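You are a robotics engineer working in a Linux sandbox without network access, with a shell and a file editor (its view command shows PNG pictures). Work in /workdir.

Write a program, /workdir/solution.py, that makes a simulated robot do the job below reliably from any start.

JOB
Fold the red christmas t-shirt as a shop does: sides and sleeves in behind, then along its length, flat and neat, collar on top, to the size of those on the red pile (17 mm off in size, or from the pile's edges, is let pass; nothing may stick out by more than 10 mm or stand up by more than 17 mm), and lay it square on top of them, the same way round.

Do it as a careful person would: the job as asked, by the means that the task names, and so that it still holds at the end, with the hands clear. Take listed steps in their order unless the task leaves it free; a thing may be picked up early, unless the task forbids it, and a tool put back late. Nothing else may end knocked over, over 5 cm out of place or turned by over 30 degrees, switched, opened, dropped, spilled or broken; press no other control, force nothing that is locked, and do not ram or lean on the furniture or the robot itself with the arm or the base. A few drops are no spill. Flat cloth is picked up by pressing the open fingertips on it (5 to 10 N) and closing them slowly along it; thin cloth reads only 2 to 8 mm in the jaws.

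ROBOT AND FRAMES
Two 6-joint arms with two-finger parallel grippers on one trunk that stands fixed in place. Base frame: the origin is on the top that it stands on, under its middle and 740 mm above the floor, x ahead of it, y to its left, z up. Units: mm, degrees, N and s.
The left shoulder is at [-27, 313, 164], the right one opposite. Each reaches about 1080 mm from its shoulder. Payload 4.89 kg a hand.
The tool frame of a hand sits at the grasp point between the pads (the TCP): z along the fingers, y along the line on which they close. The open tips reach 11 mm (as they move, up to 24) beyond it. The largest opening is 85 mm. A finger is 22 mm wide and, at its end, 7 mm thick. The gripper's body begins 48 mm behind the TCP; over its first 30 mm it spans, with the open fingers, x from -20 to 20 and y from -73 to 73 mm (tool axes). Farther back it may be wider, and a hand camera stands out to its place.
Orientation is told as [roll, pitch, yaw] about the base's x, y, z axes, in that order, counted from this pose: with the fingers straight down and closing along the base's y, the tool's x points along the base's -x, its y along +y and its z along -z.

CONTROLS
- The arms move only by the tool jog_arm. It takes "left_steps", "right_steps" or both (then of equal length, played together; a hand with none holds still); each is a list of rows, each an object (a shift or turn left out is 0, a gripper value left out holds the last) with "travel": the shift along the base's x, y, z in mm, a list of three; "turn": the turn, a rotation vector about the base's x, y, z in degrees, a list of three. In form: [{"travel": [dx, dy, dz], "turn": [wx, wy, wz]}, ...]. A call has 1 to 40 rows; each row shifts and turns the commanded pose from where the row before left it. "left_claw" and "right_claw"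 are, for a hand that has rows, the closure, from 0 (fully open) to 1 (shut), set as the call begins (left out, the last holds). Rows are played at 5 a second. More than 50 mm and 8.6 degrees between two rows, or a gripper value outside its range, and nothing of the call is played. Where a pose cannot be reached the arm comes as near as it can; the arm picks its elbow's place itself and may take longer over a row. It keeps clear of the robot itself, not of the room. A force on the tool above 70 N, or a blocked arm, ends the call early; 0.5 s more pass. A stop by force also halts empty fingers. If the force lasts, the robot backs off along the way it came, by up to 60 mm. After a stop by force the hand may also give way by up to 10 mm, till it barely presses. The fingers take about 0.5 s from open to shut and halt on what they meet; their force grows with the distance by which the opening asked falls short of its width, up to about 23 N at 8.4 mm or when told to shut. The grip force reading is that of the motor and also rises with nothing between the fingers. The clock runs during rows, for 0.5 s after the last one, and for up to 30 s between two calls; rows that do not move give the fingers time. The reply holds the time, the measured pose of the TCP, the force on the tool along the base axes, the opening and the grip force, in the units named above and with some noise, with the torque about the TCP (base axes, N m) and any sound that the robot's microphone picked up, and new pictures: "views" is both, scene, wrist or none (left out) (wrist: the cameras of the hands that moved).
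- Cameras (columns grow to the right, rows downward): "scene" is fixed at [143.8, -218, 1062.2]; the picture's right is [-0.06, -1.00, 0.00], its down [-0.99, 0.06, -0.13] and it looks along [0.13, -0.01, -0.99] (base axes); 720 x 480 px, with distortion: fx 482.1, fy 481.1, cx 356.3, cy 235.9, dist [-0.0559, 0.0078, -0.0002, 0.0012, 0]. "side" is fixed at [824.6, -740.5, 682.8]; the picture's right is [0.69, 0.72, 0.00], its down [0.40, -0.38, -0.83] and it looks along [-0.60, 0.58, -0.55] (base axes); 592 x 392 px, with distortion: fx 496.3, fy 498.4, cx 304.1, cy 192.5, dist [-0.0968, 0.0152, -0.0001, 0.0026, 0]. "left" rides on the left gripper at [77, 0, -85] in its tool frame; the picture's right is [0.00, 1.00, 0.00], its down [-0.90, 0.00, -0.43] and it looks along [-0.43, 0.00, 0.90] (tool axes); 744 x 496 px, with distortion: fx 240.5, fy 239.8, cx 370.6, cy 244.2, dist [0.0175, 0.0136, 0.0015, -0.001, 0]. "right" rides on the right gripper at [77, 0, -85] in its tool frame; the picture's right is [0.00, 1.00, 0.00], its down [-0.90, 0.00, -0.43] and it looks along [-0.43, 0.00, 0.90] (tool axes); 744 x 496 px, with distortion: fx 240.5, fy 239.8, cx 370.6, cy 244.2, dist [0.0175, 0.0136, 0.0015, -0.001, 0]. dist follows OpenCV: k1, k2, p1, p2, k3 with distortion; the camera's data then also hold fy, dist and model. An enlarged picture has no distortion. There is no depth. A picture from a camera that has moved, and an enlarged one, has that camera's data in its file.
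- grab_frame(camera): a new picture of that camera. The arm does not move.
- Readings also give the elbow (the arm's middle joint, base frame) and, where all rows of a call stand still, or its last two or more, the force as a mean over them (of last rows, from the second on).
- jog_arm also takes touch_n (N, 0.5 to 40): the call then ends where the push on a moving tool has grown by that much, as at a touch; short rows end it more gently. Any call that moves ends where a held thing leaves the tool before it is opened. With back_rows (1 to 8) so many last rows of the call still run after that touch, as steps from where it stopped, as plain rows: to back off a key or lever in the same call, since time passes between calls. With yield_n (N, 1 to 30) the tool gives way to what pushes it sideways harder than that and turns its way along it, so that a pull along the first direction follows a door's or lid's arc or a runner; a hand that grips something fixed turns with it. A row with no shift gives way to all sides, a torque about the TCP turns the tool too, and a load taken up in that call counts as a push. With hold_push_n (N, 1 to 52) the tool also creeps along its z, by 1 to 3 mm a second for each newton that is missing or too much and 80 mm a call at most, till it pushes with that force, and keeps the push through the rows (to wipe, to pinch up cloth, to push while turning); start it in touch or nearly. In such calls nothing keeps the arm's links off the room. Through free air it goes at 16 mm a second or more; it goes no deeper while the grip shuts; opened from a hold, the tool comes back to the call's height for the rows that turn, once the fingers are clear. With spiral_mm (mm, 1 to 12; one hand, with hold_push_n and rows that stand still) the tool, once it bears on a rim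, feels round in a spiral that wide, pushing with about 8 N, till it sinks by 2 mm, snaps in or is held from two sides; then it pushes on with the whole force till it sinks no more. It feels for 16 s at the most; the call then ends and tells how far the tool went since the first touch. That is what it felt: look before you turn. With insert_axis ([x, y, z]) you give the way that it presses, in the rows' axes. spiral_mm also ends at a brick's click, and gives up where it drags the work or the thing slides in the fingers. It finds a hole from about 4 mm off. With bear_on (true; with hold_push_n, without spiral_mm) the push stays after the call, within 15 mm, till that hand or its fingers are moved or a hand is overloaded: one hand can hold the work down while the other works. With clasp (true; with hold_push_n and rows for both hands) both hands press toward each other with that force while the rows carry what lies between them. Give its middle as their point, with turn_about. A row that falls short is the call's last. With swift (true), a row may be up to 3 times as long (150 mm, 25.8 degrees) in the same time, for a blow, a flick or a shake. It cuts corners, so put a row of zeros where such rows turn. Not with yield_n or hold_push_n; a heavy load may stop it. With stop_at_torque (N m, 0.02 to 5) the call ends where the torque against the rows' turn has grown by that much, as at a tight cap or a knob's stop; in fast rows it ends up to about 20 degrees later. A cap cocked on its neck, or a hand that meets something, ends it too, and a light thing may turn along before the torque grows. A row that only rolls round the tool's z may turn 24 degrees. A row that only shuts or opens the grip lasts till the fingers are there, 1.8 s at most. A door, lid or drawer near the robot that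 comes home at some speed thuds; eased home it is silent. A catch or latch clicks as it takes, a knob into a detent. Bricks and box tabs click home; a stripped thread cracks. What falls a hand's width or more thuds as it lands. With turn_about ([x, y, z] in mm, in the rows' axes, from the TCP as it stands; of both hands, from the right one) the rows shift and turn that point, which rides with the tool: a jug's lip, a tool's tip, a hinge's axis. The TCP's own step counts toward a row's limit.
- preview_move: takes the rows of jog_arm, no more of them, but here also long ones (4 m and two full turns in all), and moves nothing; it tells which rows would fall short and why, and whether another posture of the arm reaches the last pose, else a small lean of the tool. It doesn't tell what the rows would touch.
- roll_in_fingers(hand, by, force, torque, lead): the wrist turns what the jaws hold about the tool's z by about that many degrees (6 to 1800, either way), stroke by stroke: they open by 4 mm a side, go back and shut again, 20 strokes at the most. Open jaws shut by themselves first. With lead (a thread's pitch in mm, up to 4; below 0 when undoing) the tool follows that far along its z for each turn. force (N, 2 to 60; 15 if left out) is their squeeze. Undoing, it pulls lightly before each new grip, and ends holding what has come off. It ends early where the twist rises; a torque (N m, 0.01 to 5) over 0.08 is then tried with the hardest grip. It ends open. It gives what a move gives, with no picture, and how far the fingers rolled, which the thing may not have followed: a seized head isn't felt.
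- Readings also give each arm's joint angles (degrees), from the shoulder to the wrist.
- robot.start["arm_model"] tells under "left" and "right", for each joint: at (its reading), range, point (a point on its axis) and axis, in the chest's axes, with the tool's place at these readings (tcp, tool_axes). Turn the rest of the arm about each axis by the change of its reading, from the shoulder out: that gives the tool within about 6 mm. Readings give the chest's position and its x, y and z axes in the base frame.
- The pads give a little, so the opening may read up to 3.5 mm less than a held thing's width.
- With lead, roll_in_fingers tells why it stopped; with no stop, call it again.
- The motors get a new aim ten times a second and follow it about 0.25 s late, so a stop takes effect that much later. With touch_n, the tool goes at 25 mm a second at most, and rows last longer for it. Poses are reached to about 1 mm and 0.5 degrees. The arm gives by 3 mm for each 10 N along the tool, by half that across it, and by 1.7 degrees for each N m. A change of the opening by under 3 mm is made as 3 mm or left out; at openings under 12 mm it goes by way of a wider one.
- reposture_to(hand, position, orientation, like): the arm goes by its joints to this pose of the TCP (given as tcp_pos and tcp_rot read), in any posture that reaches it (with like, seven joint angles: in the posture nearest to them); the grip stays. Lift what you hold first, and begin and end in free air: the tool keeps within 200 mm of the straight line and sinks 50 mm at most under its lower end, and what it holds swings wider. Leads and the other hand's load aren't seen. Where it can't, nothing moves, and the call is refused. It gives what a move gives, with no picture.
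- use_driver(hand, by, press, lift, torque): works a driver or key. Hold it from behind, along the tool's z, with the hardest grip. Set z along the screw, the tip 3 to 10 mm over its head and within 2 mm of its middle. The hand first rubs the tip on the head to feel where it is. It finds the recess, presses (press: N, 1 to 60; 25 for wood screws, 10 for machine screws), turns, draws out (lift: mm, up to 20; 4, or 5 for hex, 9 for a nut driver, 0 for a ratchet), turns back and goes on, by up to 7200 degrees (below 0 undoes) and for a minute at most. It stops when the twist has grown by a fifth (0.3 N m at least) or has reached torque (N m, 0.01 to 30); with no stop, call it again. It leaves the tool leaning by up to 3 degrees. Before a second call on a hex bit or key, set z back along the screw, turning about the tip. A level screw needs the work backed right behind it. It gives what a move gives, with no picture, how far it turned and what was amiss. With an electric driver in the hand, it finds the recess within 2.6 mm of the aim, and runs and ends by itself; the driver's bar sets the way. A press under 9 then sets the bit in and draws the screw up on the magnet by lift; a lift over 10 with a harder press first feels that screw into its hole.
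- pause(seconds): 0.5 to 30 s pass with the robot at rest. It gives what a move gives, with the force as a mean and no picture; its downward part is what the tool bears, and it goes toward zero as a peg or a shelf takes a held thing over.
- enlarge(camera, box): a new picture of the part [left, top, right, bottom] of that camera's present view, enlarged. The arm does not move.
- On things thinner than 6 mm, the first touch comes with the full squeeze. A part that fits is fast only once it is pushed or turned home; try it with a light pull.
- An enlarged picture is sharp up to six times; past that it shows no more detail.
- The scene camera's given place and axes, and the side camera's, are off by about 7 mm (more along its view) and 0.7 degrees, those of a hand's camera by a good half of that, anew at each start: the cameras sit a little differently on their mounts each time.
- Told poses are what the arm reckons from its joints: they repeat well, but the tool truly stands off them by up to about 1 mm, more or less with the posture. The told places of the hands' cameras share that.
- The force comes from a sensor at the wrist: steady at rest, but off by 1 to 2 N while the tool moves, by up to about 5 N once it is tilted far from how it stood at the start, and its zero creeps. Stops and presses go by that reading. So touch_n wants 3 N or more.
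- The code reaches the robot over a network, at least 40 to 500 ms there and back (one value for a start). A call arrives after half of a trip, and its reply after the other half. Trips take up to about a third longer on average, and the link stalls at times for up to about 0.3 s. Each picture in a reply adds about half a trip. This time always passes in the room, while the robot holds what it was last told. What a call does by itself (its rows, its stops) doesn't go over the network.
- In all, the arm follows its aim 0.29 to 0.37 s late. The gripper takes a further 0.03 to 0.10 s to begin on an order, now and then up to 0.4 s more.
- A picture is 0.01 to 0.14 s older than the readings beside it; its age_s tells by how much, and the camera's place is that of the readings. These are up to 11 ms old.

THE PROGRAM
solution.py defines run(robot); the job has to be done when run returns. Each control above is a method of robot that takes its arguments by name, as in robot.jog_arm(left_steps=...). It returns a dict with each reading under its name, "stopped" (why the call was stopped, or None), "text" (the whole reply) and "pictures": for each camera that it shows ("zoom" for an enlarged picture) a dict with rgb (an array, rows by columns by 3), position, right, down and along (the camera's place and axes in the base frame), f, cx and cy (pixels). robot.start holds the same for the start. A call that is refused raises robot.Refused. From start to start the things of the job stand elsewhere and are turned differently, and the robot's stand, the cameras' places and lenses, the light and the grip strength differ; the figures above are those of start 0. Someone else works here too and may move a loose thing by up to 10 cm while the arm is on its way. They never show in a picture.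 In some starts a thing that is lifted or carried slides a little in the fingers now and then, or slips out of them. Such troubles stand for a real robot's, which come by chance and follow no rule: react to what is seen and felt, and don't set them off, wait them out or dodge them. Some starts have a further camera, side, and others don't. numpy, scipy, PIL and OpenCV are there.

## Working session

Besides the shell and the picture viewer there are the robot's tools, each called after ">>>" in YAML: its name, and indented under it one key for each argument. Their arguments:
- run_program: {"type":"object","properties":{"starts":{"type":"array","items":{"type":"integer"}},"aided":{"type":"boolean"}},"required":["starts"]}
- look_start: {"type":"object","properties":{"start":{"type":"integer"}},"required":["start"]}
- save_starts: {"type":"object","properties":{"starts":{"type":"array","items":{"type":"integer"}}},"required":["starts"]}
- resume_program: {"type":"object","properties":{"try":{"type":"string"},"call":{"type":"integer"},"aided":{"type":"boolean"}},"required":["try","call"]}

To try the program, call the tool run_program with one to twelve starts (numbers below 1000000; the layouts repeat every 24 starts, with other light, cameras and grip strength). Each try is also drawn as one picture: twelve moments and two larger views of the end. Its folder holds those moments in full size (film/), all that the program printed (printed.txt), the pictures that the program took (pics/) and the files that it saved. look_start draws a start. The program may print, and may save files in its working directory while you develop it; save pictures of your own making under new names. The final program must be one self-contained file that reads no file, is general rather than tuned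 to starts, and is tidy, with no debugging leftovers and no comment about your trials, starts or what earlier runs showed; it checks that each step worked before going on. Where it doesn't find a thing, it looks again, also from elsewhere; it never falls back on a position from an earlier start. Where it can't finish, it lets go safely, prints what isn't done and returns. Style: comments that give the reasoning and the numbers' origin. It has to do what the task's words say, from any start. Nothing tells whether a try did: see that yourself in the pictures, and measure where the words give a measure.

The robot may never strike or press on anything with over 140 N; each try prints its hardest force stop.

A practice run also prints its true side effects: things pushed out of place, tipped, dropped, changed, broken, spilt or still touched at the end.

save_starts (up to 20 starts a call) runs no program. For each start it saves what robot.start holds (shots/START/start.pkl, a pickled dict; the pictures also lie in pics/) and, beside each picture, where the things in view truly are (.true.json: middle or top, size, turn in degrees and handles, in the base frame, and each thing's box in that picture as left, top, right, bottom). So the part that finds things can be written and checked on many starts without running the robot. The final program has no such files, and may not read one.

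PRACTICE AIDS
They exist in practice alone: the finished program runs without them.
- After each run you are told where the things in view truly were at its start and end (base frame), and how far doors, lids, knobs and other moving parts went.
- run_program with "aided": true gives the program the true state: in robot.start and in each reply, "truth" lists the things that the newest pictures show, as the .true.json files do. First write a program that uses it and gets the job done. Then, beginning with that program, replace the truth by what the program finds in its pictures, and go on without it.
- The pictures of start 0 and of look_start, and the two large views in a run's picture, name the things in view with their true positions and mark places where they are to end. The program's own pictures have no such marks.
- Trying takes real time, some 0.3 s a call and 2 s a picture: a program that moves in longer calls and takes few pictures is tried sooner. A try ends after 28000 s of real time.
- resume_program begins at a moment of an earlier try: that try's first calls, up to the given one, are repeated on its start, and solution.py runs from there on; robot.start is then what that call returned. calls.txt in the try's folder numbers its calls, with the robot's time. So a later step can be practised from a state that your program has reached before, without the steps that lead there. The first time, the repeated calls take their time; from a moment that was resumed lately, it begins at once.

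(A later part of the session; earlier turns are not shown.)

```bash
cd /workdir && cat src/f_spread.py
```

```text
# ---------------------------------------------------------------------------
# Spreading the shirt: flat, face down, its hem towards the pile's side
# ---------------------------------------------------------------------------

SIDES = np.array([[-1, 1], [1, 1]])


def both(places, z, yaws, lean=(0, 0), give=HOLDING):
    """Waypoints for two hands."""
    return np.array([at(place, height, yaw, lean, give)
                     for place, height, yaw in zip(places, np.broadcast_to(z, 2), np.broadcast_to(yaws, 2))])


def spanning(middle, direction, span):
    """Two places `span` apart, the second in that direction (degrees) from the first."""
    return middle + np.outer((-0.5, 0.5), span * heading(direction))


def closing(direction):
    """The yaw at which the jaws close along a direction."""
    return angle(direction) + 90


class Spreader:
    """A heap is opened in steps. Held up by a tip, its lowest point is the far
    end of a diagonal. Laid out by that, it shows a sleeve; laid out by both
    sleeves, its hem; and laid out by the corners of its hem, it lies flat."""

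    def __init__(self, table):
        self.table, self.arms = table, table.arms
        self.layout, self.tries = None, 0
        # After a lay towards the robot the cloth is bunched up till x = flat_from,
        # and `span` is how far apart the hands had held it.
        self.flat_from, self.span = -np.inf, 0

    def spread(self, place):
        """Gives the sight of the shirt as it lies ready for folding."""
        table, arms, failures = self.table, self.arms, 0
        self.layout = self.find_layout()
        for _ in range(P["lays"]):
            if arms.reply["time_s"] > P["tmax"]: raise Done  # DEV
            try:
                sight = table.shirt(place)
                sight.fit((self.flat_from, table.end), sight.guesses())
                on_table = sight.frame(*PATTERN.T)[:, 0] < table.end - 12
                trunk = on_table & ((PATTERN[:, 1] < 220) | (np.abs(PATTERN[:, 0]) < 105))
                flat = self.flat_from < 0 and sight.agreement(on_table) > 0.55
                log("ready?", sight.agreement(trunk), sight.agreement(on_table), sight.frame.origin, float(angle(sight.frame.axis)), sight.print_shows(sight.frame))  # DEV
                if flat and sight.agreement(trunk) > 0.7 and self.lies_right(sight):
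                    return sight
                hem = self.flat_hem(sight) if flat else sight.hem(self.flat_from)
                sleeve, tips = self.other_sleeve(sight), self.tips(sight)
                log("spread", sight.agreement(slice(None)), flat, hem is not None, sleeve is not None, arms.holding)  # DEV
                self.flat_from = -np.inf
                if sleeve and hem is None:
                    place = self.lay_by_sleeves(*sleeve)
                else:
                    arms.release(gap=25)
                    place = (self.lay_by_hem(sight, hem, flat, 4 * failures) if hem is not None and failures < 3
                             else self.lay_by_tail(tips))
                failures = 0
            except Unseen:
                arms.release(gap=25)
                place = self.take_from_pile()
            except Trouble as why:
                print("Trying again:", why)
                log("TROUBLE", why, traceback.extract_tb(why.__traceback__)[1:][-4:])  # DEV
                failures, self.flat_from = failures + 1, -np.inf
                place = place if isinstance(why, Missed) else table.resting_place()
                arms.set_down(place)
        raise Trouble("the shirt does not come to lie flat")

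    def lies_right(self, sight):
        frame = sight.frame
        return (not sight.print_shows(frame) and frame.axis[1] * self.table.side > 0.9
                and length(frame.origin - self.layout.origin) < 70)

    @staticmethod
    def flat_hem(sight):
        """The hem's corners; one that hangs over the table's edge is taken from the pattern."""
        tips = [sight.farthest(sight.frame(*unit(local - (0, 200))) - sight.frame.origin, sight.frame(*local), 50)
                for local in SIDES * HEM_CORNER]
        return np.array([tip[0] if tip else sight.frame(*local) for tip, local in zip(tips, SIDES * HEM_CORNER)])

    def other_sleeve(self, sight):
        """The tip of the sleeve that no hand holds, after a lay by a diagonal; or None."""
        if not self.arms.holding:
            return None
        apex = sight.farthest(np.array([1.0, 0]), sight.middle, 400)
        tips = [sight.corner(local) for local in SIDES * SLEEVE_TIP
                if sight.agreement(slice(None)) > 0.2 and sight.frame(*local)[0] > self.flat_from]
        tips = [tip for tip in tips if tip and tip[0][0] > apex[0][0] - 60]
        # No two places but the ends of a diagonal are over 495 mm apart.
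        return max(tips, key=lambda tip: tip[0][0]) if tips else apex if self.span > 495 else None

    def tips(self, sight):
        """Tips to hang the shirt from, the most promising first."""
        tips = [tip for tip in sight.tips() if self.table.can_pinch(tip[0] + 12 * tip[1])]
        if self.flat_from > 0:
            # What hung lowest between the hands is a corner that neither held.
            apex = sight.farthest(np.array([1.0, 0]), sight.middle, 400)
            flat = [sight.corner(local) for local in SIDES * HEM_CORNER if sight.frame(*local)[0] > self.flat_from]
            return [tip for tip in flat + [apex] if tip and self.table.can_pinch(tip[0] + 12 * tip[1])][:1] + tips

        # From the collar both hem corners hang equally low and would be caught
        # together; of a heap's two ends, the blunter is less likely the collar.
        def bluntness(tip):
            return (filled(sight.outline) & (length(MAP - tip[0]) < 45)).sum()

        tips = sorted(tips[:2], key=bluntness, reverse=True) + tips[2:4]
        self.tries += 1     # after a try that led nowhere, another tip comes first
        return [tips[k] for k in np.roll(np.arange(len(tips)), 1 - self.tries)]

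    def take_from_pile(self):
        """Open the shirt that lies on the pile, from a shoulder if that can be caught."""
        pile = self.table.pile
        tips = [(pile(u, w), -unit(pile(u, w) - pile.origin)) for u, w in ((-62, 85), (62, 85), (0, 10), (-62, -80), (62, -80))]
        for tip in tips:
            with contextlib.suppress(Unheld):
                return self.lay_by_tail([tip], self.table.top + 12)
        raise Trouble("the shirt is neither beside the pile nor on it")

    def lay_by_tail(self, tips, surface=0.0):
        """Hang the shirt from one tip, trail it over the table, and take its tail too."""
        table, arms = self.table, self.arms
        holder, outwards = int(table.side < 0), table.place(0, 1)
        x, out = min(380, table.end - 100, table.wall - 180), table.border + 120
        for tip, inward in tips:
            with contextlib.suppress(Trouble):
                choice = arms.choose([[at(tip + 12 * inward, surface + z, closing(inward), give=give)]
                                      for z, give in ((0, TIPPING), (130, ALOFT))], 40, [(holder,)])
                log("tip", tip, inward)  # DEV
                arms.pinch(choice, -inward, 2)
                break
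        else:
            raise Unheld("no tip of the shirt can be caught")
        yaw = 90 if arms.poses[holder, 3] > 0 else -90
        # The shirt's longest diagonal is 525 mm. The tail is dragged a little,
        # so that corners which hang at different lengths come apart.
        arms.move({holder: [arms.here(holder, (0, 0, 130 + 4 * surface), ALOFT)] + [
            at(table.place(x, out + far), z, yaw, give=ALOFT)
            for far, z in ((0, 540), (20, 490), (120, 400), (250, 320), (380, 260))]})
        for bite in (7, 13, 18):
            arms.check_hold()
            tail = table.sight(table.look(table.place(x - 30, out + 40), 280, 1 - holder))
            if tail: snap("tail", tail.view, 3, table.place(x, out + 100), 200)  # DEV
            # Nearer to the holding hand the cloth is in the air.
            tail = tail and tail.farthest(-outwards, table.place(x, out + 30), 200)
            if not tail or not table.can_pinch(tail[0] + bite * tail[1]):
                raise Trouble("the shirt's tail is not to be seen")
            tip, inward = tail
            log("tail", tip, inward)  # DEV
            with contextlib.suppress(Missed):
                arms.pinch(arms.choose([[at(tip + bite * inward, 0, closing(inward), give=PINCHING)]], 32, [(1 - holder,)]), -inward)
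                break
        else:
            raise Trouble("the shirt's tail can't be caught")
        # Below a diagonal, the other sleeve hangs 312 mm deep.
        self.span = self.hang([arms.here(h, (0, 0, 100 * (h != holder)), ALOFT) for h in (0, 1)])
        place = self.lay_towards_robot(self.span, 312 if self.span > 470 else 270)
        # That sleeve now lies farthest from the robot, and nearer to the hem's corner
        # than to the first sleeve. The hand on that one keeps its hold for now.
        red = MAP[table.view(None).red(CLOTH_Z)]
        red = red[(np.abs(red[:, 1] - place[1]) < 230) & (red[:, 0] < table.end + 20) & (table.pile.distance(red) > 40)]
        apex = red[red[:, 0] > red[:, 0].max() - 25].mean(0) if len(red) else place
        log("apex", apex, arms.poses[:, :2])  # DEV
        arms.release(gap=25, hands=[int(np.argmin(length(arms.poses[:, :2] - apex)))])
        return place

    def lay_by_sleeves(self, tip, inward):
        """One hand holds a sleeve already; the other takes this tip."""
        table, arms = self.table, self.arms
        for bite in (12, 20, 28):
            grasp = np.minimum(tip + bite * inward, (table.reach, np.inf))
            if not table.can_pinch(grasp):
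                continue
            with contextlib.suppress(Missed):
                arms.pinch(arms.choose([[at(grasp, 0, closing(inward), give=TIPPING)]], 36, [(1 - arms.holding[0],)]), -inward)
                break
        else:
            raise Missed("the sleeve can't be caught")
        span = self.hang([arms.here(h, (*(0.1 * (arms.poses[1 - h, :2] - arms.poses[h, :2])), 150), ALOFT) for h in (0, 1)])
        place = self.lay_towards_robot(span, SLEEVE_TIP[1] + 8)
        arms.release(gap=25)
        return place

    def hang(self, lifted):
        """Lift the shirt between the hands and draw it taut. Gives their distance."""
        table, arms = self.table, self.arms
        middle = table.place(min(400, table.wall - 130), table.border + 215)
        places = spanning(middle, -90, max(length(arms.poses[0, :3] - arms.poses[1, :3]) - 15, 250))
        arms.follow([lifted, both(places, 380, np.floor(arms.poses[:, 3] / 180) * 180 + 90, give=ALOFT)])
        return arms.stretch(540)

    def lay_towards_robot(self, span, depth):
        """Draw the shirt, which hangs `depth` below the hands, over the table
        so that its lower edge lies flat."""
        table, arms = self.table, self.arms
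        out, yaws, span = table.border + 215, arms.poses[:, 3], span - 12
        far, last_span = min(table.end - 48, table.wall - 110, 510), min(span - 50, 300)
        # The outer hand has to keep 205 mm from the base of its arm.
        beside = max(BASES[0, 1] - (out + last_span / 2), 0)
        near = max(BASES[0, 0] + np.sqrt(max(205 ** 2 - beside ** 2, 0)), 185) + 15
        # Trailing cloth sags so that each mm of height costs about 0.68 mm of
        # its length. The hands stop pulling where its edge has come to `far`.
        last_z = np.clip((depth - (far - near)) / 0.68, 45, 260)
        way = [both(spanning(table.place(x, out), -90, apart), z, yaws, give=ALOFT)
               for x, z, apart in ((far + 30, 370, span), (far + 30, 310, span),
                                   ((far + near) / 2, (310 + last_z) / 2, span - 10),
                                   (near, last_z, min(span - 30, 380)), (near - 15, 22, last_span))]
        arms.follow(way)
        self.flat_from = near + 10
        log("laid", float(near), float(far), float(last_z))  # DEV
        return table.place((far + near) / 2 - 30, out)

    def find_layout(self):
        """Where the shirt shall lie: its hem beside the pile, and both the hem's corners in reach."""
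        table = self.table
        x = min(table.end - 178, table.wall - 280, 330)
        # The collar has to touch down at x = 320 or more to pass the nearest arm's base.
        collar = max(min(x + 80, table.reach - 165), x + 45, P["collarx"])
        layout = Frame(table.place(x, max(table.border + 32, -110)), table.place(collar - x, 455))
        log("layouts", layout.origin, layout.axis)  # DEV
        return layout

    def lay_by_hem(self, sight, hem, flat, deeper):
        """Hang the shirt from its hem and draw it over the table, face down if that can be told."""
        table, arms, gap, bite = self.table, self.arms, P["hgap"], P["hbite"] + deeper
        frame = sight.frame if flat else Frame(hem.mean(0), across(hem[1] - hem[0]))
        grasps = hem + bite * frame.axis + np.outer((13, -13), frame.right)
        grasps[:, 0] = np.minimum(grasps[:, 0], table.end - 20)
        grasps += np.outer(np.clip(34 - table.pile.distance(grasps), 0, 25), 1.3 * frame.axis)
        if not table.can_pinch(grasps):
            raise Trouble("the hem lies too near the pile")
        held = bite + gap / 2
        middle, direction = grasps.mean(0), angle(grasps[1] - grasps[0])
        span = min(length(grasps[1] - grasps[0]), 2 * HEM_CORNER[0] - 26)
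        goal, axis = self.layout.origin, self.layout.axis
        # The collar touches down 470 mm from the hem's place and is then drawn a little.
        top, yaw = goal + 490 * axis, closing(frame.axis)
        lifted = middle + 100 * frame.axis

        def rising(turn):
            return [both(grasps, 0, yaw, give=PINCHING),
                    both(spanning(middle + 50 * frame.axis, direction, span - 20), 150, yaw, give=ALOFT)] + [
                both(spanning(lifted + t * (top - lifted), direction + share * turn, span - 20), z, yaw + share * turn, give=ALOFT)
                for t, share, z in ((0.1, 0.25, 400), (0.3, 0.6, 450), (0.65, 0.9, 450))]

        def laying(direction, span, yaws):
            # The hem's edge ends `held` beyond the fingertips.
            return [both(spanning(goal + (held + far) * axis, direction, span), z, yaws, -lean * axis, give)
                    for far, z, lean, give in ((465, 440, 25, ALOFT), (465, 395, 25, ALOFT), (340, 340, 25, ALOFT),
                                               (170, 190, 20, ALOFT), (50, 50, 12, ALOFT), (0, 8, 7, HOLDING))]

        # Drawn with its trunk trailing as it now lies, the shirt keeps its upper
        # face up; after half a turn more it shows the other. Till it lies flat
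        # the print may be covered, and a much easier way is then preferred.
        keep = wrap(angle(axis) - angle(frame.axis))
        worth = (1000 if flat else 10) * (1 if sight.print_shows(frame) else -1)
        choices = []
        for turn, bonus in ((keep, -worth), (keep - 180, worth), (keep + 180, worth)):
            # The arm on the working side ends at the nearer corner, or the arms would cross.
            order = (0, 1) if (heading(direction + turn)[0] > 0) == (table.side > 0) else (1, 0)
            try:
                if abs(turn) < (215 if flat else 150):
                    choice = arms.choose(rising(turn) + laying(direction + turn, span, yaw + turn), gap, [order])
                    choices.append((choice.cost - bonus, turn, choice))
            except Trouble:
                continue
        if not choices:
            raise Trouble("the hem is out of reach")
        _, turn, choice = min(choices, key=lambda c: c[0])
        log("hem", float(keep), float(turn), worth, choice.hands, goal, axis)  # DEV

        def spanned(way, span):
            way = way.copy()
            way[..., :2] = way[..., :2].mean(1, keepdims=True) + unit(way[..., :2] - way[:, ::-1, :2]) * span / 2
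            return way

        arms.pinch(choice, -frame.axis)
        arms.follow([*choice.way[1:5], *spanned(choice.way[5:6], span - 20)])
        span = arms.stretch(2 * HEM_CORNER[0]) - 8
        arms.follow(spanned(choice.way[6:], span), step=35)
        # The leading finger's corner is 22 mm from the hand's middle, and must not touch the pile.
        strokes = np.arange(0, held + 21, 5.0)
        free = table.pile.distance(arms.poses[arms.holding, None, :2] - np.outer(strokes, axis)) > 32
        log("wipes", np.max(strokes * free.cumprod(1), axis=1))  # DEV
        arms.release(np.outer(np.max(strokes * free.cumprod(1), axis=1), -axis), 25)
        return goal + 210 * axis
```

```bash
cd /workdir && cat src/g_fold.py; cat rep.sh dry.sh; cat t2.py
```

```text
# ---------------------------------------------------------------------------
# Folding
# ---------------------------------------------------------------------------

def edge(sight, frame, side, rows):
    """How far from the frame's middle line the outline runs on one side (+1 or -1), at some w."""
    u, w = frame.local(sight.outline).T
    return np.array([np.max(side * u[np.abs(w - row) < 4], initial=0) for row in rows])


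def fold_in(sight, frame, side, rows, expected):
    """How far from the frame's middle line a fold shows between two rows. A
    sleeve may lie across it, so the inner part of the outline counts."""
    if sight is None:
        return expected
    u, w = frame.local(sight.outline).T
    fold = (sight.seen & (side * sight.normals @ frame.right > 0.85) & (np.abs(side * u - expected) < 30)
            & (w > rows[0]) & (w < rows[1]))
    log("   fold_in", side, int(fold.sum()), side * u[fold][::2])  # DEV
    return np.percentile(side * u[fold], 35) if fold.sum() > 3 else expected


def ends(outline, columns):
    """The least and the greatest w of an outline, at some u."""
    u, w = outline.T
    crossings = [w[np.abs(u - column) < 6] for column in columns]
    if min(map(len, crossings)) < 2:
        raise Trouble("the shirt has an odd shape")
    return np.array([(some.min(), some.max()) for some in crossings]).T


def straight(rows, values):
    """The straight line through most of the values, as a function of w."""
    slope, offset = stats.theilslopes(values, rows, method="joint")[:2]
    return lambda w: offset + slope * np.asarray(w, float)


def pulled(frame, side, rows, pulls):
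    """The frame after its middle line was drawn to one side by `pulls` at two rows."""
    first, second = frame(side * pulls, rows)
    axis = unit(second - first)
    return Frame(first - rows[0] * axis, axis)


def drag(arms, choice, thickness, force):
    """Press on the cloth at the choice's first waypoints and take it along to its last."""
    arms.press(choice, thickness, force)
    last = choice.way[-1].copy()
    for h in choice.hands:
        last[h, 2] = arms.poses[h, 2] + lowest(last[h], choice.gap) - lowest(arms.poses[h], choice.gap)
    arms.move({h: [last[h]] for h in choice.hands}, step=16)
    arms.shift({h: (0, 0, 50) for h in choice.hands})


def slide(arms, frame, goal, u, rows):
    """Press the shut fingers on two places of the cloth and draw it from one frame to another."""
    yaw, turn = closing(frame.axis), wrap(angle(goal.axis) - angle(frame.axis))
    log("slide", (goal(u, rows) - frame(u, rows)).ravel(), np.array(u, float))  # DEV
    drag(arms, arms.choose([both(frame(u, rows), 0, yaw, give=SLIDING),
                            both(goal(u, rows), 0, yaw + turn, give=SLIDING)], 0), 1, 7.5)
    return goal


def persist(step, *args):
    """Repeat a step, each time with a deeper bite, while the fingers miss the cloth."""
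    for deeper in (0, 4, 8):
        try:
            return step(*args, deeper)
        except Missed as why:
            print("Trying again:", why)
            log("TROUBLE", why, traceback.extract_tb(why.__traceback__)[1:][-4:])  # DEV
    raise Trouble("the cloth can't be caught")


# A side is held at the hem's corner and on the sleeve's upper edge, 26 mm beyond
# the trunk's width: the rest of the sleeve then hangs down outside and comes to
# lie on the flap, short of the fold.
SIDE_HOLDS = np.array([[HEM_CORNER[0] - 11, 10.0], [P["hu"], 361.0 - 0.55 * (P["hu"] - 178)]])
SIDE_ROWS, SIDE_GAP = SIDE_HOLDS[:, 1], 30.0
END_ZONES = ((12, 90), (330, 405))      # the rows by which a fold is judged for each of those holds
SLIDE_ROWS = np.array([60.0, 335.0])


class Folder:
    """Folds the shirt that lies face down. The table is too narrow for both
    its sides to be in reach at once, so it is slid to and fro."""

    def __init__(self, table, sight):
        self.table, self.arms, self.sight, self.frame = table, table.arms, sight, sight.frame
        self.far = int(np.sign(sight.frame.right[0]))

    def fold_sides(self):
        """The far side comes first: hanging over the table's edge, it would
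        draw the shirt after it. Gives the frame of the strip that is left."""
        width = self.table.pile.size[0] + P["width"]
        self.slide_in()
        # Once let go, a fold eases outwards by 3 mm; over the other sleeve, by 10.
        persist(self.fold_side, self.far, np.full(2, width / 2 - 3), None)
        self.look_again(-self.far)
        if np.abs(self.far_fold() - width / 2).max() > 25:
            raise Trouble("the first fold lies too far from its line")
        self.slide_out()
        first = self.far_fold()
        log("first", first)  # DEV
        persist(self.fold_side, -self.far, width - first - (2, 10), first)
        return self.frame

    def far_fold(self):
        return np.array([np.percentile(edge(self.sight, self.frame, self.far, np.arange(*zone, 8.0)), 70)
                         for zone in END_ZONES])

    def look_again(self, side):
        """Find the shirt near where it is expected, by one half of its trunk."""
        expected = self.frame
        self.sight = sight = self.table.shirt(expected(side * 30, 215), 340, name="half")
        half = (PATTERN[:, 0] * side > -60) & (PATTERN[:, 1] < 220)
        sight.fit((-np.inf, self.table.end), [expected])
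        if sight.agreement(half) < 0.3:
            sight.fit((-np.inf, self.table.end), [expected] + [
                guess for guess in sight.guesses() if guess.axis @ expected.axis > 0.9
                and length(guess.origin - expected.origin) < 150])
        if sight.agreement(half) < 0.3:
            raise Trouble("the shirt does not lie flat any more")
        self.frame = sight.frame
        log("half", sight.frame.local(expected.origin), float(wrap(angle(sight.frame.axis) - angle(expected.axis))), edge(sight, sight.frame, -side, np.arange(10, 400, 32)))  # DEV

    def slide_in(self):
        """Draw the flat shirt towards the robot, while its far side is out of reach."""
        for slack in (8, 20, 20):
            beyond = self.frame(self.far * SIDE_HOLDS[:, 0], SIDE_ROWS)[:, 0] - self.table.reach
            if beyond.max() < slack:
                return
            goal = pulled(self.frame, -self.far, SIDE_ROWS, np.maximum(beyond + 8, 0))
            self.frame = slide(self.arms, self.frame, goal, -self.far * P["inu"], SLIDE_ROWS)
            self.look_again(self.far)

    def elbow_room(self, frame):
        """How well a hand reaches the near sleeve of a shirt that lies there. It has to lean by
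        20 degrees at 165 mm from its base; by more straight ahead of it, or beside the robot."""
        hold = frame(*(SIDE_HOLDS[1] * (-self.far, 1)))
        return (length(hold - self.table.place(*BASES[0, :2]))
                - 0.3 * max(abs(hold[1]) - 360, 0) - 0.35 * max(170 - hold[0], 0))

    def roomier(self, frame):
        """The nearest frame in which the near sleeve is in easy reach: farther out,
        then nearer to the pile. The far fold stays on the table, or its flap would fall open."""
        table, rows = self.table, np.array([0.0, 410.0])
        now, most = frame(0, rows), min(table.end - P["most"], table.wall - 135)
        for x in np.r_[np.arange(now[1, 0] - 40, most, 10), most]:
            xs = np.minimum(np.maximum((x, x + 40), now[:, 0]), most)
            frame = Frame((xs[0], now[0, 1]), table.place(xs[1] - xs[0], rows[1]))
            if self.elbow_room(frame) > 200:
                break
        for _ in range(8):
            nearer = Frame(frame(0, -5), frame.axis)
            if self.elbow_room(frame) > 200 or table.pile.distance(nearer(-self.far * np.arange(-90, 161, 10.0), 0)).min() < 30:
                break
            frame = nearer
        return frame

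    def slide_out(self):
        """Draw the half-folded shirt away from the robot, till its near side is in reach."""
        for enough, least in ((180, 10), (160, 22), (160, 22)):
            frame, goal = self.frame, self.roomier(self.frame)
            if self.elbow_room(frame) > enough or self.elbow_room(goal) < self.elbow_room(frame) + least:
                return
            u = np.minimum(self.table.reach - 8 - goal(0, SLIDE_ROWS)[:, 0], 60)
            self.frame = slide(self.arms, frame, goal, self.far * u, SLIDE_ROWS)
            self.look_again(-self.far)

    def side_way(self, frame, side, u, lines, deeper=0):
        """The best Choice for turning a side over from holds at u, and the frame afterwards."""
        # Closing drags the cloth outwards by most of the inner finger's way.
        goal, choices = pulled(frame, side, SIDE_ROWS, np.array([11.0, 8.0])), []
        # A hand can lean only across its jaws' line, so near its base the
        # jaws on the sleeve are twisted from across the shirt towards its length.
        for twist in (0, 25, 45, 60, 75):
            jaws, rows = heading(np.array([0.0, -twist])), SIDE_ROWS - (0, deeper + twist / 9)
            held_u, held_w = (np.c_[u, rows] - SIDE_GAP / 2 * jaws).T
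            yaw, line = closing(frame(side * jaws[:, 0], jaws[:, 1]) - frame.origin), lines + P["short"]
            flap = held_u - line
            way = [both(frame(side * u, rows), 0, yaw, give=PINCHING), both(frame(side * (u + 4), held_w), 14, yaw)]
            # The flap rolls over in a low arc, drawn 6 mm longer to keep it smooth.
            way += [both(goal(side * (line + out * flap), held_w + (0, 6)), z + up * np.minimum(0.8 * flap, 75), yaw)
                    for out, z, up in ((1, 14, 0), (0.5, 10, 0.7), (-0.1, 10, 1), (-0.7, 14, 0.5), (-1, 22, 0))]
            choices += [choice._replace(cost=choice.cost + twist / 15) for choice in self.arms.choices(way, SIDE_GAP)]
            if any(choice.cost < 4 + twist / 15 for choice in choices):
                break
        return min(choices, key=lambda choice: choice.cost, default=None), goal

    def fold_side(self, side, lines, opposite, deeper):
        """Turn one side over, so that the fold's outside comes to u = lines;
        `opposite` is where the other side's fold runs, if there is one."""
        if deeper:
            self.look_again(side)
        arms, sight, frame = self.arms, self.sight, self.frame
        u = np.array([np.median(edge(sight, frame, side, row + np.array([-6, 2, 10]))) for row in SIDE_ROWS]) - 11
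        u = np.minimum(u - (deeper, 0), (np.inf, SIDE_HOLDS[1, 0]))
        u -= np.maximum(frame(side * u, SIDE_ROWS)[:, 0] - (self.table.end - 20), 0)
        if np.any(u < lines + 30):
            raise Trouble("a side of the shirt does not lie flat")
        for nearer in (0, 12, 24):
            choice, goal = self.side_way(frame, side, u - (0, nearer), lines, deeper)
            if choice:
                break
        else:
            raise Trouble("a side of the shirt is out of reach")
        log("side", side, int(choice.cost), np.array(lines), u, nearer, goal.origin, float(angle(goal.axis)), choice.way[0, :, :6])  # DEV
        arms.pinch(choice, side * frame.right)
        arms.follow(choice.way[1:], step=25, rest=1)
        # The flap has stopped short. Each hand's camera shows how far the fold
        # has still to roll; the hand goes twice as far.
        shifts = {}
        for k, hand in enumerate(choice.hands):
            near = self.table.sight(self.table.view(hand), 8.0, goal(0, SIDE_ROWS[k]))
            ahead = fold_in(near, goal, side, END_ZONES[k], lines[k] + P["short"]) - lines[k]
            log("trim", k, float(ahead))  # DEV
            if opposite is not None and k == 0:
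                # At the hem the other fold shows too, and tells how far the whole shirt has slid.
                ahead += (fold_in(near, goal, -side, END_ZONES[k], opposite[k]) - opposite[k]) / 2
                log("trim+", float(ahead))  # DEV
            shifts[hand] = (*(-side * np.clip(2 * ahead, 0, 80) * goal.right), -9)
        arms.shift(shifts, step=14)
        arms.release()
        self.frame = goal

    def fold_length(self, frame, deeper):
        """Lay the hem on the shoulders. Gives the frame of the packet (at its
        fold, towards the collar), and the outline of its collar's end in that frame."""
        table, arms, gap, bite = self.table, self.arms, 34, 12 + deeper
        sight = table.shirt(frame(0, 215), 300, 6.0, "strip")
        snap_sight(sight)  # DEV
        side_zoom(arms, "strip", frame(0, 290), 150)  # DEV
        box = Box(sight.outline, frame.axis)
        frame, rows = Frame(box(0, -box.size[1] / 2), box.axis), np.arange(14, 390, 8.0)
        left, right = (edge(sight, frame, side, rows) for side in (-1, 1))
        log("strip", box.size, left[::4], right[::4], ends(frame.local(sight.outline), (-78, 78)))  # DEV
        if P["stop"] == "strip": raise Done  # DEV
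        if not -16 - P["loose"] < box.size[0] - table.pile.size[0] < 22 + P["loose"] or abs(box.size[1] - NECK[1]) > 40:
            raise Trouble("the sides are not folded to the pile's width")
        # The strip may be a little bent; the collar's half gives the packet its line.
        hem_middle = frame(np.median((right - left)[:5]) / 2, 0)
        frame = pulled(frame, 1, rows[[0, -1]], straight(rows[22:], (right - left)[22:] / 2)(rows[[0, -1]]))
        columns = np.array([-68.0, 68.0])
        grasps = frame.local(hem_middle)[0] + columns
        model = frame.local(sight.outline)
        held, shoulders = ends(model, grasps)[0] + bite + gap / 2, ends(model, (-70, 70))[1].min()
        # The hem's edge unrolls 29 mm beyond the fingers. It has to end 12 to 28 mm
        # short of the shoulders, for a pinch there to catch both halves; within
        # that, the fold goes where the packet gets the pile's length in the end.
        landing = 2 * (model[:, 1].max() - table.pile.size[1] - P["longer"]) - held.mean()
        landing = np.clip(landing, shoulders - P["lfar"], shoulders - P["lnear"])
        line = (held.mean() + landing) / 2
        flap = line - held
        # Drawn towards the pile's side, the collar comes away from the arm's base.
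        # The first 25 mm of that only take up slack.
        pull = min(table.side * frame(0, shoulders)[1] - 235, table.side * frame(0, line)[1] - table.border - 55)
        pull = max(pull + 25, gap / 2 + 8)
        low, yaw = table.top + 30 if pull > 40 else 25, closing(frame.axis)

        def arc(goal, points):
            return [both(goal(1.03 * columns, line + out * flap), z, yaw) for out, z in points]

        goal, descent = Frame(frame(0, -pull), frame.axis), ((0.8, 65), (1, 20))
        choice = arms.choose([both(frame(grasps, held - gap / 2), 0, yaw, give=PINCHING),
                              both(frame(grasps, held - gap / 2 + 4), low, yaw)]
                             + arc(goal, ((-1 + 0.002 * low, low), (-0.4, 115), (0.3, 115), *descent)), gap)
        arms.pinch(choice, -frame.axis, 2)
        arms.follow(choice.way[1:-2], step=30, rest=1)
        # Half way over, a hand's camera shows where the pull has left the collar.
        last, part, best = choice.way[-2:].copy(), model[:, 1] > shoulders - 90, 0.45
        for hand in (int(table.side < 0), int(table.side > 0)):
            collar = table.sight(table.view(hand), 6.0, goal(0, 370))
            found, share = collar.find(model, part, goal) if collar else (goal, 0)
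            if collar: snap("arc", collar.view, 6.0, goal(0, 300), 200, [goal(*model.T)], [(p, (0, 255, 0)) for p in found(*model[part].T)])  # DEV
            log("arc", pull, landing, shoulders, share, goal.local(found(0, 400)), float(wrap(angle(found.axis) - angle(goal.axis))))  # DEV
            if share > best:
                best, better = share, found
            if best > 0.7:
                break
        if best > 0.45:
            last[..., :2], goal = better(*np.moveaxis(goal.local(last[..., :2]), -1, 0)), better
        arms.follow(last, step=30)
        arms.release(P["lwipe"] * goal.axis)
        return Frame(goal(0, line), goal.axis), model - (0, line)
r=$1; shift; for k in "$@"; do echo "== $k"; grep -E "^(${PAT:-strip|packet|behind|inspect|TRUTH|nudge|TROUBLE|EXC})" runs/${r}_start$k/log.txt | sed -E 's/^(strip [^]]*\]).*/\1/; s/^(packet [^]]*\] [^]]*\] [^]]*\]).*/\1/; s/ pile err.*//; s/^(TROUBLE.{50}).*/\1/' | cut -c1-150; done
for k in "$@"; do echo $k; done | OMP_NUM_THREADS=1 xargs -P2 -I{} python3 t2.py {} 2>&1 | grep -E "^([0-9]+ t|EXC|Trou|  File|[A-Za-z]+Error)" | cut -c1-400
"""dry run: kinematic robot, painted scene, scripted cloth"""
import sys,os,json,numpy as np
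from fake import Fake
k=int(sys.argv[1]); os.makedirs(f'/tmp/f_start{k}',exist_ok=True); src=open('solution.py').read(); os.chdir(f'/tmp/f_start{k}'); open('log.txt','w'); os.system('rm -f s*.png')
exec(src); P['attempts']=1; P['pleast']=P['hleast']=1; exec(open('/workdir/dbg.py').read())
for a in sys.argv[2:]: P[a.split('=')[0]]=float(a.split('=')[1])
PILES={3:(154,201,117),10:(119,-204,-63),12:(277,292,75),15:(131,-200,-81),17:(106,-210,-87),22:(126,-223,-105),0:(128,219,116),1:(194,184,114),2:(264,175,86),4:(217,195,62),5:(209,-223,-64),6:(308,364,91),7:(218,152,65),8:(145,-207,-95),9:(134,-227,-90),11:(197,-207,-83),13:(176,-175,-72),14:(251,-272,-74),16:(267,-276,-99),18:(81,-209,-75),19:(297,217,88),20:(264,-224,-70),21:(282,212,102),23:(264,-119,-109)}
try: PILES.update({int(a):b for a,b in json.load(open('/workdir/piles.json')).items()})
except Exception: pass
FA=LAY in (0,1,2,3,4,6,7,12,19,21); END={3:454,12:453,22:658,4:408,13:553,9:606,10:606,15:602,17:605,18:606}.get(LAY,450 if FA else 657)
px,py,pa=PILES[LAY]; PF=Frame((px,py),heading(pa+90.))
R=Fake(LAY); R.start['pictures'].pop('side',None); t=json.load(open(f'/workdir/shots/{LAY}/pics/000_scene.true.json'))['things']; t=[q for q in t if 'christmas' in q['name']]
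c=np.array(t[0]['centre'][:2]) if t else np.array([230,-130*np.sign(py)]); CL=[c+heading(np.arange(0,360,30.)+LAY*40)*np.array([130,80,90,95,85,80,120,80,90,95,85,80])[:,None]]
def grab(camera):
    if camera=='scene': return dict(R.st,pictures={'scene':R.start['pictures']['scene']})
    p=dict(R.start['pictures'][camera]); T=Rotation.from_euler('xyz',R.st[camera+'_tcp_rot'],degrees=True).as_matrix()*[-1,1,-1]
    p.update(position=np.array(R.st[camera+'_tcp_pos'])+T@[77,0,-85],right=T@[0,1,0],down=T@unit([-.9,0,-.43]),along=T@unit([-.43,0,.9]))
    im=np.full((496,744,3),200,np.uint8); v=View(p)
    def poly(q,z,col):
        q=resampled(np.array(q,float)); cv2.fillPoly(im,[np.int32(np.stack(v.pixels(q,z),-1)*8)],col,cv2.LINE_AA,3)
    poly([(END,-500),(END+400,-500),(END+400,500),(END,500)],0,(150,160,190) if FA else (240,240,240))
    for q in CL: poly(q,3,(160,40,50))
    poly(PF(*(FOLDED/2*[[-1,-1],[1,-1],[1,1],[-1,1]]).T),42,(160,40,50)); ring=heading(np.arange(0,360,10.))
    poly(PF(0,-55)+67*ring,42,(220,215,200)); poly(PF(0,-55)+25*ring,42,(40,130,70)); p['rgb']=im
    return dict(R.st,pictures={camera:p})
R.grab_frame=grab
def hook(cls,name,before=None,after=None):
    f=getattr(cls,name)
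    def g(s,*a,**k):
        if before: before(s,*a)
        r=f(s,*a,**k)
        if after: after(s,r,*a)
        return r
    setattr(cls,name,g)
def tail(s,choice,*a):
    if not s.holding and len(choice.hands)==1:
        sg=-np.sign(py); b=(sg*PF(*(FOLDED/2*[[-1,-1],[1,-1],[1,1],[-1,1]]).T)[:,1]).max(); x=min(380,END-(100 if FA else 188))
        CL[:]=[np.array([(x,sg*(b+165)),(x+40,sg*(b+230)),(x+40,sg*(b+380)),(x-40,sg*(b+380)),(x-40,sg*(b+230))])]
hook(Arms,'pinch',tail)
def laid(s,r,*a):
    f=Frame((min(END-35,s.table.wall-110,460),r[1]),(-1,0)); CL[:]=[f(*np.array([(160,0),(162,240),(215,290),(-215,290),(-162,240),(-160,0)],float).T)]
hook(Spreader,'lay_towards_robot',after=laid)
S={}
def flat(s,r,*a):
    CL[:]=[s.layout(*PATTERN.T)]; S['lo'],S['hi']=-999,999
hook(Spreader,'lay_by_hem',after=flat)
def paint(f): CL[:]=[f(np.clip(PATTERN[:,0],S['lo'],S['hi']),PATTERN[:,1])]
def folded(s,r,side,line,*a): S['hi' if side>0 else 'lo']=side*np.mean(line); paint(s.frame)
hook(Folder,'fold_side',after=folded); hook(Folder,'look_again',before=lambda s,f:paint(s.frame))
def packet(s,r,*a): CL[:]=[r(np.clip(PATTERN[:,0],-93,93),np.maximum(PATTERN[:,1]-208,0))]
def remeasure(s): packet(s,s.frame)
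hook(Stacker,'measure',before=remeasure)
hook(Folder,'fold_length',after=lambda s,r,*a:packet(s,r[0])); hook(Stacker,'carry',after=lambda *a:CL.clear())
Inspection.face_up=lambda s:True; Stacker.swing=lambda s,n=[0]:(n.append(0),12. if len(n)==2 else 0.)[1]
_os=Spreader.other_sleeve; _hem=Sight.hem; N=[0]
def os_(s,sight):
    if not s.arms.holding: return None
    N[0]=1; k=s.arms.holding[0]; return sight.farthest(unit([1,.3*(2*k-1)]),sight.middle,400)
def hem_(s,f): return _hem(s,f) if N[0]==2 else None
Spreader.other_sleeve=os_; Sight.hem=hem_
def sl(*a): N[0]=2
hook(Spreader,'lay_by_sleeves',after=sl)
Inspection.good=lambda s:False
_job=job
def job(t,s,p):
    r=_job(t,s,p); return True
run(R); L=[l.strip() for l in open('log.txt') if not l.startswith(' ')]
print(k,'t',R.st['time_s'],L[-1].split()[-1],'cost',[round(float(l.split()[1])) for l in L if l.startswith('choice')],*[l[:110] if l.startswith('TROUBLE') else ' '.join(l.split()[:5 if l[1]=='l' else 3 if l[1]=='i' else 4]) for l in L if l.startswith(('TROUBLE',))]); print('   ',*[l for l in L if l.startswith('carry')],*[' '.join(l.split()[1:4]) for l in L if l.startswith('smooth')],sep=' | ')
if any(l.startswith('EXC') for l in L): print(open('log.txt').read()[-900:])
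```

```bash
cd /workdir && cat t22.py; python3 t22.py 028 48 51 53 57 58 2>&1 | cut -c1-170 | head -120
```

```text
import sys,re,ast,numpy as np,pickle
src=open('solution.py').read(); import os; os.chdir('/tmp/f_start0'); exec(src[:src.index('class Table')]); os.chdir('/workdir')
run=sys.argv[1]
for k in sys.argv[2:]:
    L=open(f'runs/{run}_start{k}/log.txt').read().split('\n'); T=pickle.load(open(f'runs/{run}_start{k}/table.pkl','rb'))
    pf=Frame(T['pile'][0].mean(0),T['pile'][1]); j=[i for i,l in enumerate(L) if l.startswith('inspect')][0]; i=max(i for i,l in enumerate(L[:j]) if l.startswith('carry'))
    print('==',k,'pile',pf.origin.round(),round(float(angle(pf.axis))),'top',round(T['top']),L[i][:16])
    out=[]
    for a,b in zip(L[i:j],L[i+1:j+1]):
        m=re.findall(r'\| (\[[^]]*\]) F(\[[^]]*\]) ([0-9.]+)/',a)
        if len(m)==2 and re.match(r'   (lay/carry|carry/pinch|carry/release)',a):
            s=''
            for p,f,g in m:
                p=np.array(ast.literal_eval(p),float); ax=heading(p[3]+90); ax*=np.sign(ax@pf.axis) 
                s+=f"{np.r_[pf.local(p[:2]),p[2]].round().astype(int).tolist()} y{wrap(angle(ax)-angle(pf.axis)):.0f} l{pf.local(pf.origin+p[4:6]).round().astype(int).tolist()} F{ast.literal_eval(f)[2]} g{g} | "
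            t=re.findall(r'\[(-?[0-9.]+), (-?[0-9.]+), (-?[0-9.]+)\]',b) if b.startswith('    T') else []
            s+=' '.join(str(np.r_[pf.local(np.array(q[:2],float)),float(q[2])].round().astype(int).tolist()) for q in t)
            out.append(s.replace(', ',','))
    print(*out[-6:],sep='\n')
== 48 pile [130. 218.] -154 top 38 carry 19 14 136 
[70,-131,254] y4 l[-23,-24] F-2 g6.5 | [-76,-136,254] y-1 l[-27,-16] F0 g4.4 | [-22,-136,254] [33,-137,250] [93,-127,212] [17,-134,193] [-7,-148,254]
[69,64,74] y-17 l[-31,10] F0 g6.5 | [-77,60,73] y5 l[-24,-14] F0 g4.4 | [-24,55,74] [32,61,69] [105,17,49] [31,4,68] [-8,53,79]
[69,64,74] y-17 l[-31,10] F0 g30.4 | [-77,60,73] y5 l[-24,-14] F0 g30.4 | [-20,101,60] [31,78,71] [106,15,50] [30,1,68] [-6,48,67]
[68,119,124] y-20 l[-32,3] F-1 g30.4 | [-78,115,123] y5 l[-24,-14] F0 g30.4 | [-19,100,60] [30,98,56] [106,16,49] [30,2,68] [-6,58,71]
== 51 pile [157. 200.] -153 top 42 carry 19 14 49 [
[4,-146,254] y-0 l[-18,-26] F-1 g7.2 | [-125,-137,254] y-0 l[-17,-20] F-1 g5.5 | [-98,-150,270] [-43,-147,268] [7,-136,219] [-112,-147,190] [-76,-155,260]
[73,55,78] y-0 l[-38,-5] F2 g7.2 | [-56,65,80] y-0 l[-37,-32] F-2 g5.5 | [-33,50,102] [25,55,89] [75,39,55] [-48,29,64] [-9,46,88]
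[17,-146,254] y-0 l[-18,-26] F-1 g7.2 | [-113,-136,254] y-0 l[-17,-20] F-2 g5.5 | [-86,-150,270] [-31,-147,269] [22,-135,214] [-97,-146,178] [-64,-154,260]
[73,55,78] y-0 l[-38,-5] F2 g7.2 | [-56,65,80] y-0 l[-37,-32] F-2 g5.5 | [-33,50,102] [25,55,89] [78,35,55] [-48,14,68] [-9,45,88]
[73,55,78] y-0 l[-38,-5] F1 g30.0 | [-56,65,80] y-0 l[-37,-32] F0 g29.5 | [-25,54,83] [23,69,87] [78,34,52] [-47,15,68] [-6,46,86]
[73,110,128] y-0 l[-38,-5] F0 g30.0 | [-56,120,130] y-0 l[-37,-32] F-1 g29.5 | [-2,121,53] [28,103,49] [78,34,51] [-48,15,68] [1,107,51]
== 53 pile [ 209. -220.] 26 top 31 carry 19 14 72 [
[-65,-142,236] y-23 l[-20,33] F-1 g7.5 | [66,-133,236] y0 l[-28,51] F-1 g8.4 | [-34,-149,270] [35,-129,247] [78,-134,211] [-41,-143,209] [11,-146,239]
[-65,52,64] y-4 l[-10,17] F0 g7.2 | [65,61,62] y0 l[0,23] F2 g8.7 | [-28,50,91] [37,61,88] [74,36,48] [-43,26,49] [13,50,69]
[-78,-141,236] y-24 l[-22,33] F-2 g7.2 | [53,-133,236] y0 l[-31,54] F-1 g8.4 | [-48,-146,273] [20,-131,245] [66,-131,204] [-52,-148,204] [-2,-147,239]
[-65,52,64] y-4 l[-10,17] F0 g7.2 | [65,61,62] y0 l[0,23] F2 g8.4 | [-26,51,91] [36,61,89] [75,29,49] [-44,21,50] [13,50,69]
[-65,52,64] y-4 l[-10,17] F-1 g30.4 | [65,61,62] y0 l[0,23] F0 g30.4 | [-25,70,85] [35,74,87] [75,28,52] [-42,22,53] [16,50,71]
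[-66,107,114] y-4 l[-10,17] F-1 g30.4 | [65,116,112] y0 l[0,23] F0 g30.4 | [-28,95,59] [37,99,61] [75,29,53] [-42,22,54] [13,86,47]
== 57 pile [ 137. -227.] 0 top 33 carry 19 14 35 [
[-74,-150,239] y-3 l[-3,12] F-1 g7.0 | [75,-128,239] y1 l[-9,-27] F0 g6.7 | [-28,-158,253] [41,-139,253] [-7,-134,205] [-52,-150,233] [21,-150,238]
[-76,45,66] y-0 l[-13,12] F0 g7.0 | [72,67,73] y1 l[-37,-37] F4 g7.0 | [-32,42,85] [37,55,75] [-4,41,54] [-54,47,64] [18,46,66]
[-76,45,66] y-0 l[-13,12] F0 g30.3 | [72,67,73] y1 l[-37,-37] F2 g30.0 | [-28,63,83] [33,64,88] [-3,40,58] [-52,55,60] [22,42,75]
[-77,100,116] y-0 l[-14,12] F0 g30.3 | [72,122,123] y1 l[-41,-40] F2 g30.0 | [-37,98,51] [28,115,53] [-5,42,59] [-54,60,51] [6,106,49]
== 58 pile [ 121. -202.] 27 top 37 carry 19 14 83 [
[-138,-148,243] y1 l[6,29] F0 g7.5 | [2,-131,243] y-12 l[-26,-11] F-1 g7.2 | [-97,-148,270] [-51,-132,243] [-66,-133,218] [-109,-145,222] [-48,-142,233]
[-67,39,72] y-1 l[-10,32] F1 g7.5 | [71,56,76] y0 l[-39,-27] F1 g7.2 | [-29,46,110] [19,53,74] [-2,51,57] [-38,39,58] [22,46,66]
[-165,-148,243] y-1 l[17,32] F-1 g7.5 | [-25,-130,243] y-12 l[-22,-20] F-1 g7.2 | [-121,-151,265] [-79,-134,245] [-95,-138,205] [-137,-146,217] [-76,-144,234]
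[-67,39,72] y-1 l[-8,37] F0 g7.5 | [71,56,76] y0 l[-39,-27] F1 g7.2 | [-29,51,110] [19,55,75] [-7,44,53] [-39,36,60] [22,46,67]
[-67,39,72] y-1 l[-8,37] F0 g30.4 | [71,56,76] y0 l[-39,-27] F0 g30.4 | [-26,68,104] [12,66,78] [-7,44,56] [-39,40,62] [21,41,74]
[-68,94,122] y-1 l[-8,37] F0 g30.4 | [71,111,126] y0 l[-39,-27] F-1 g30.4 | [-25,121,56] [20,100,54] [-7,47,56] [-48,61,53] [22,112,54]
```

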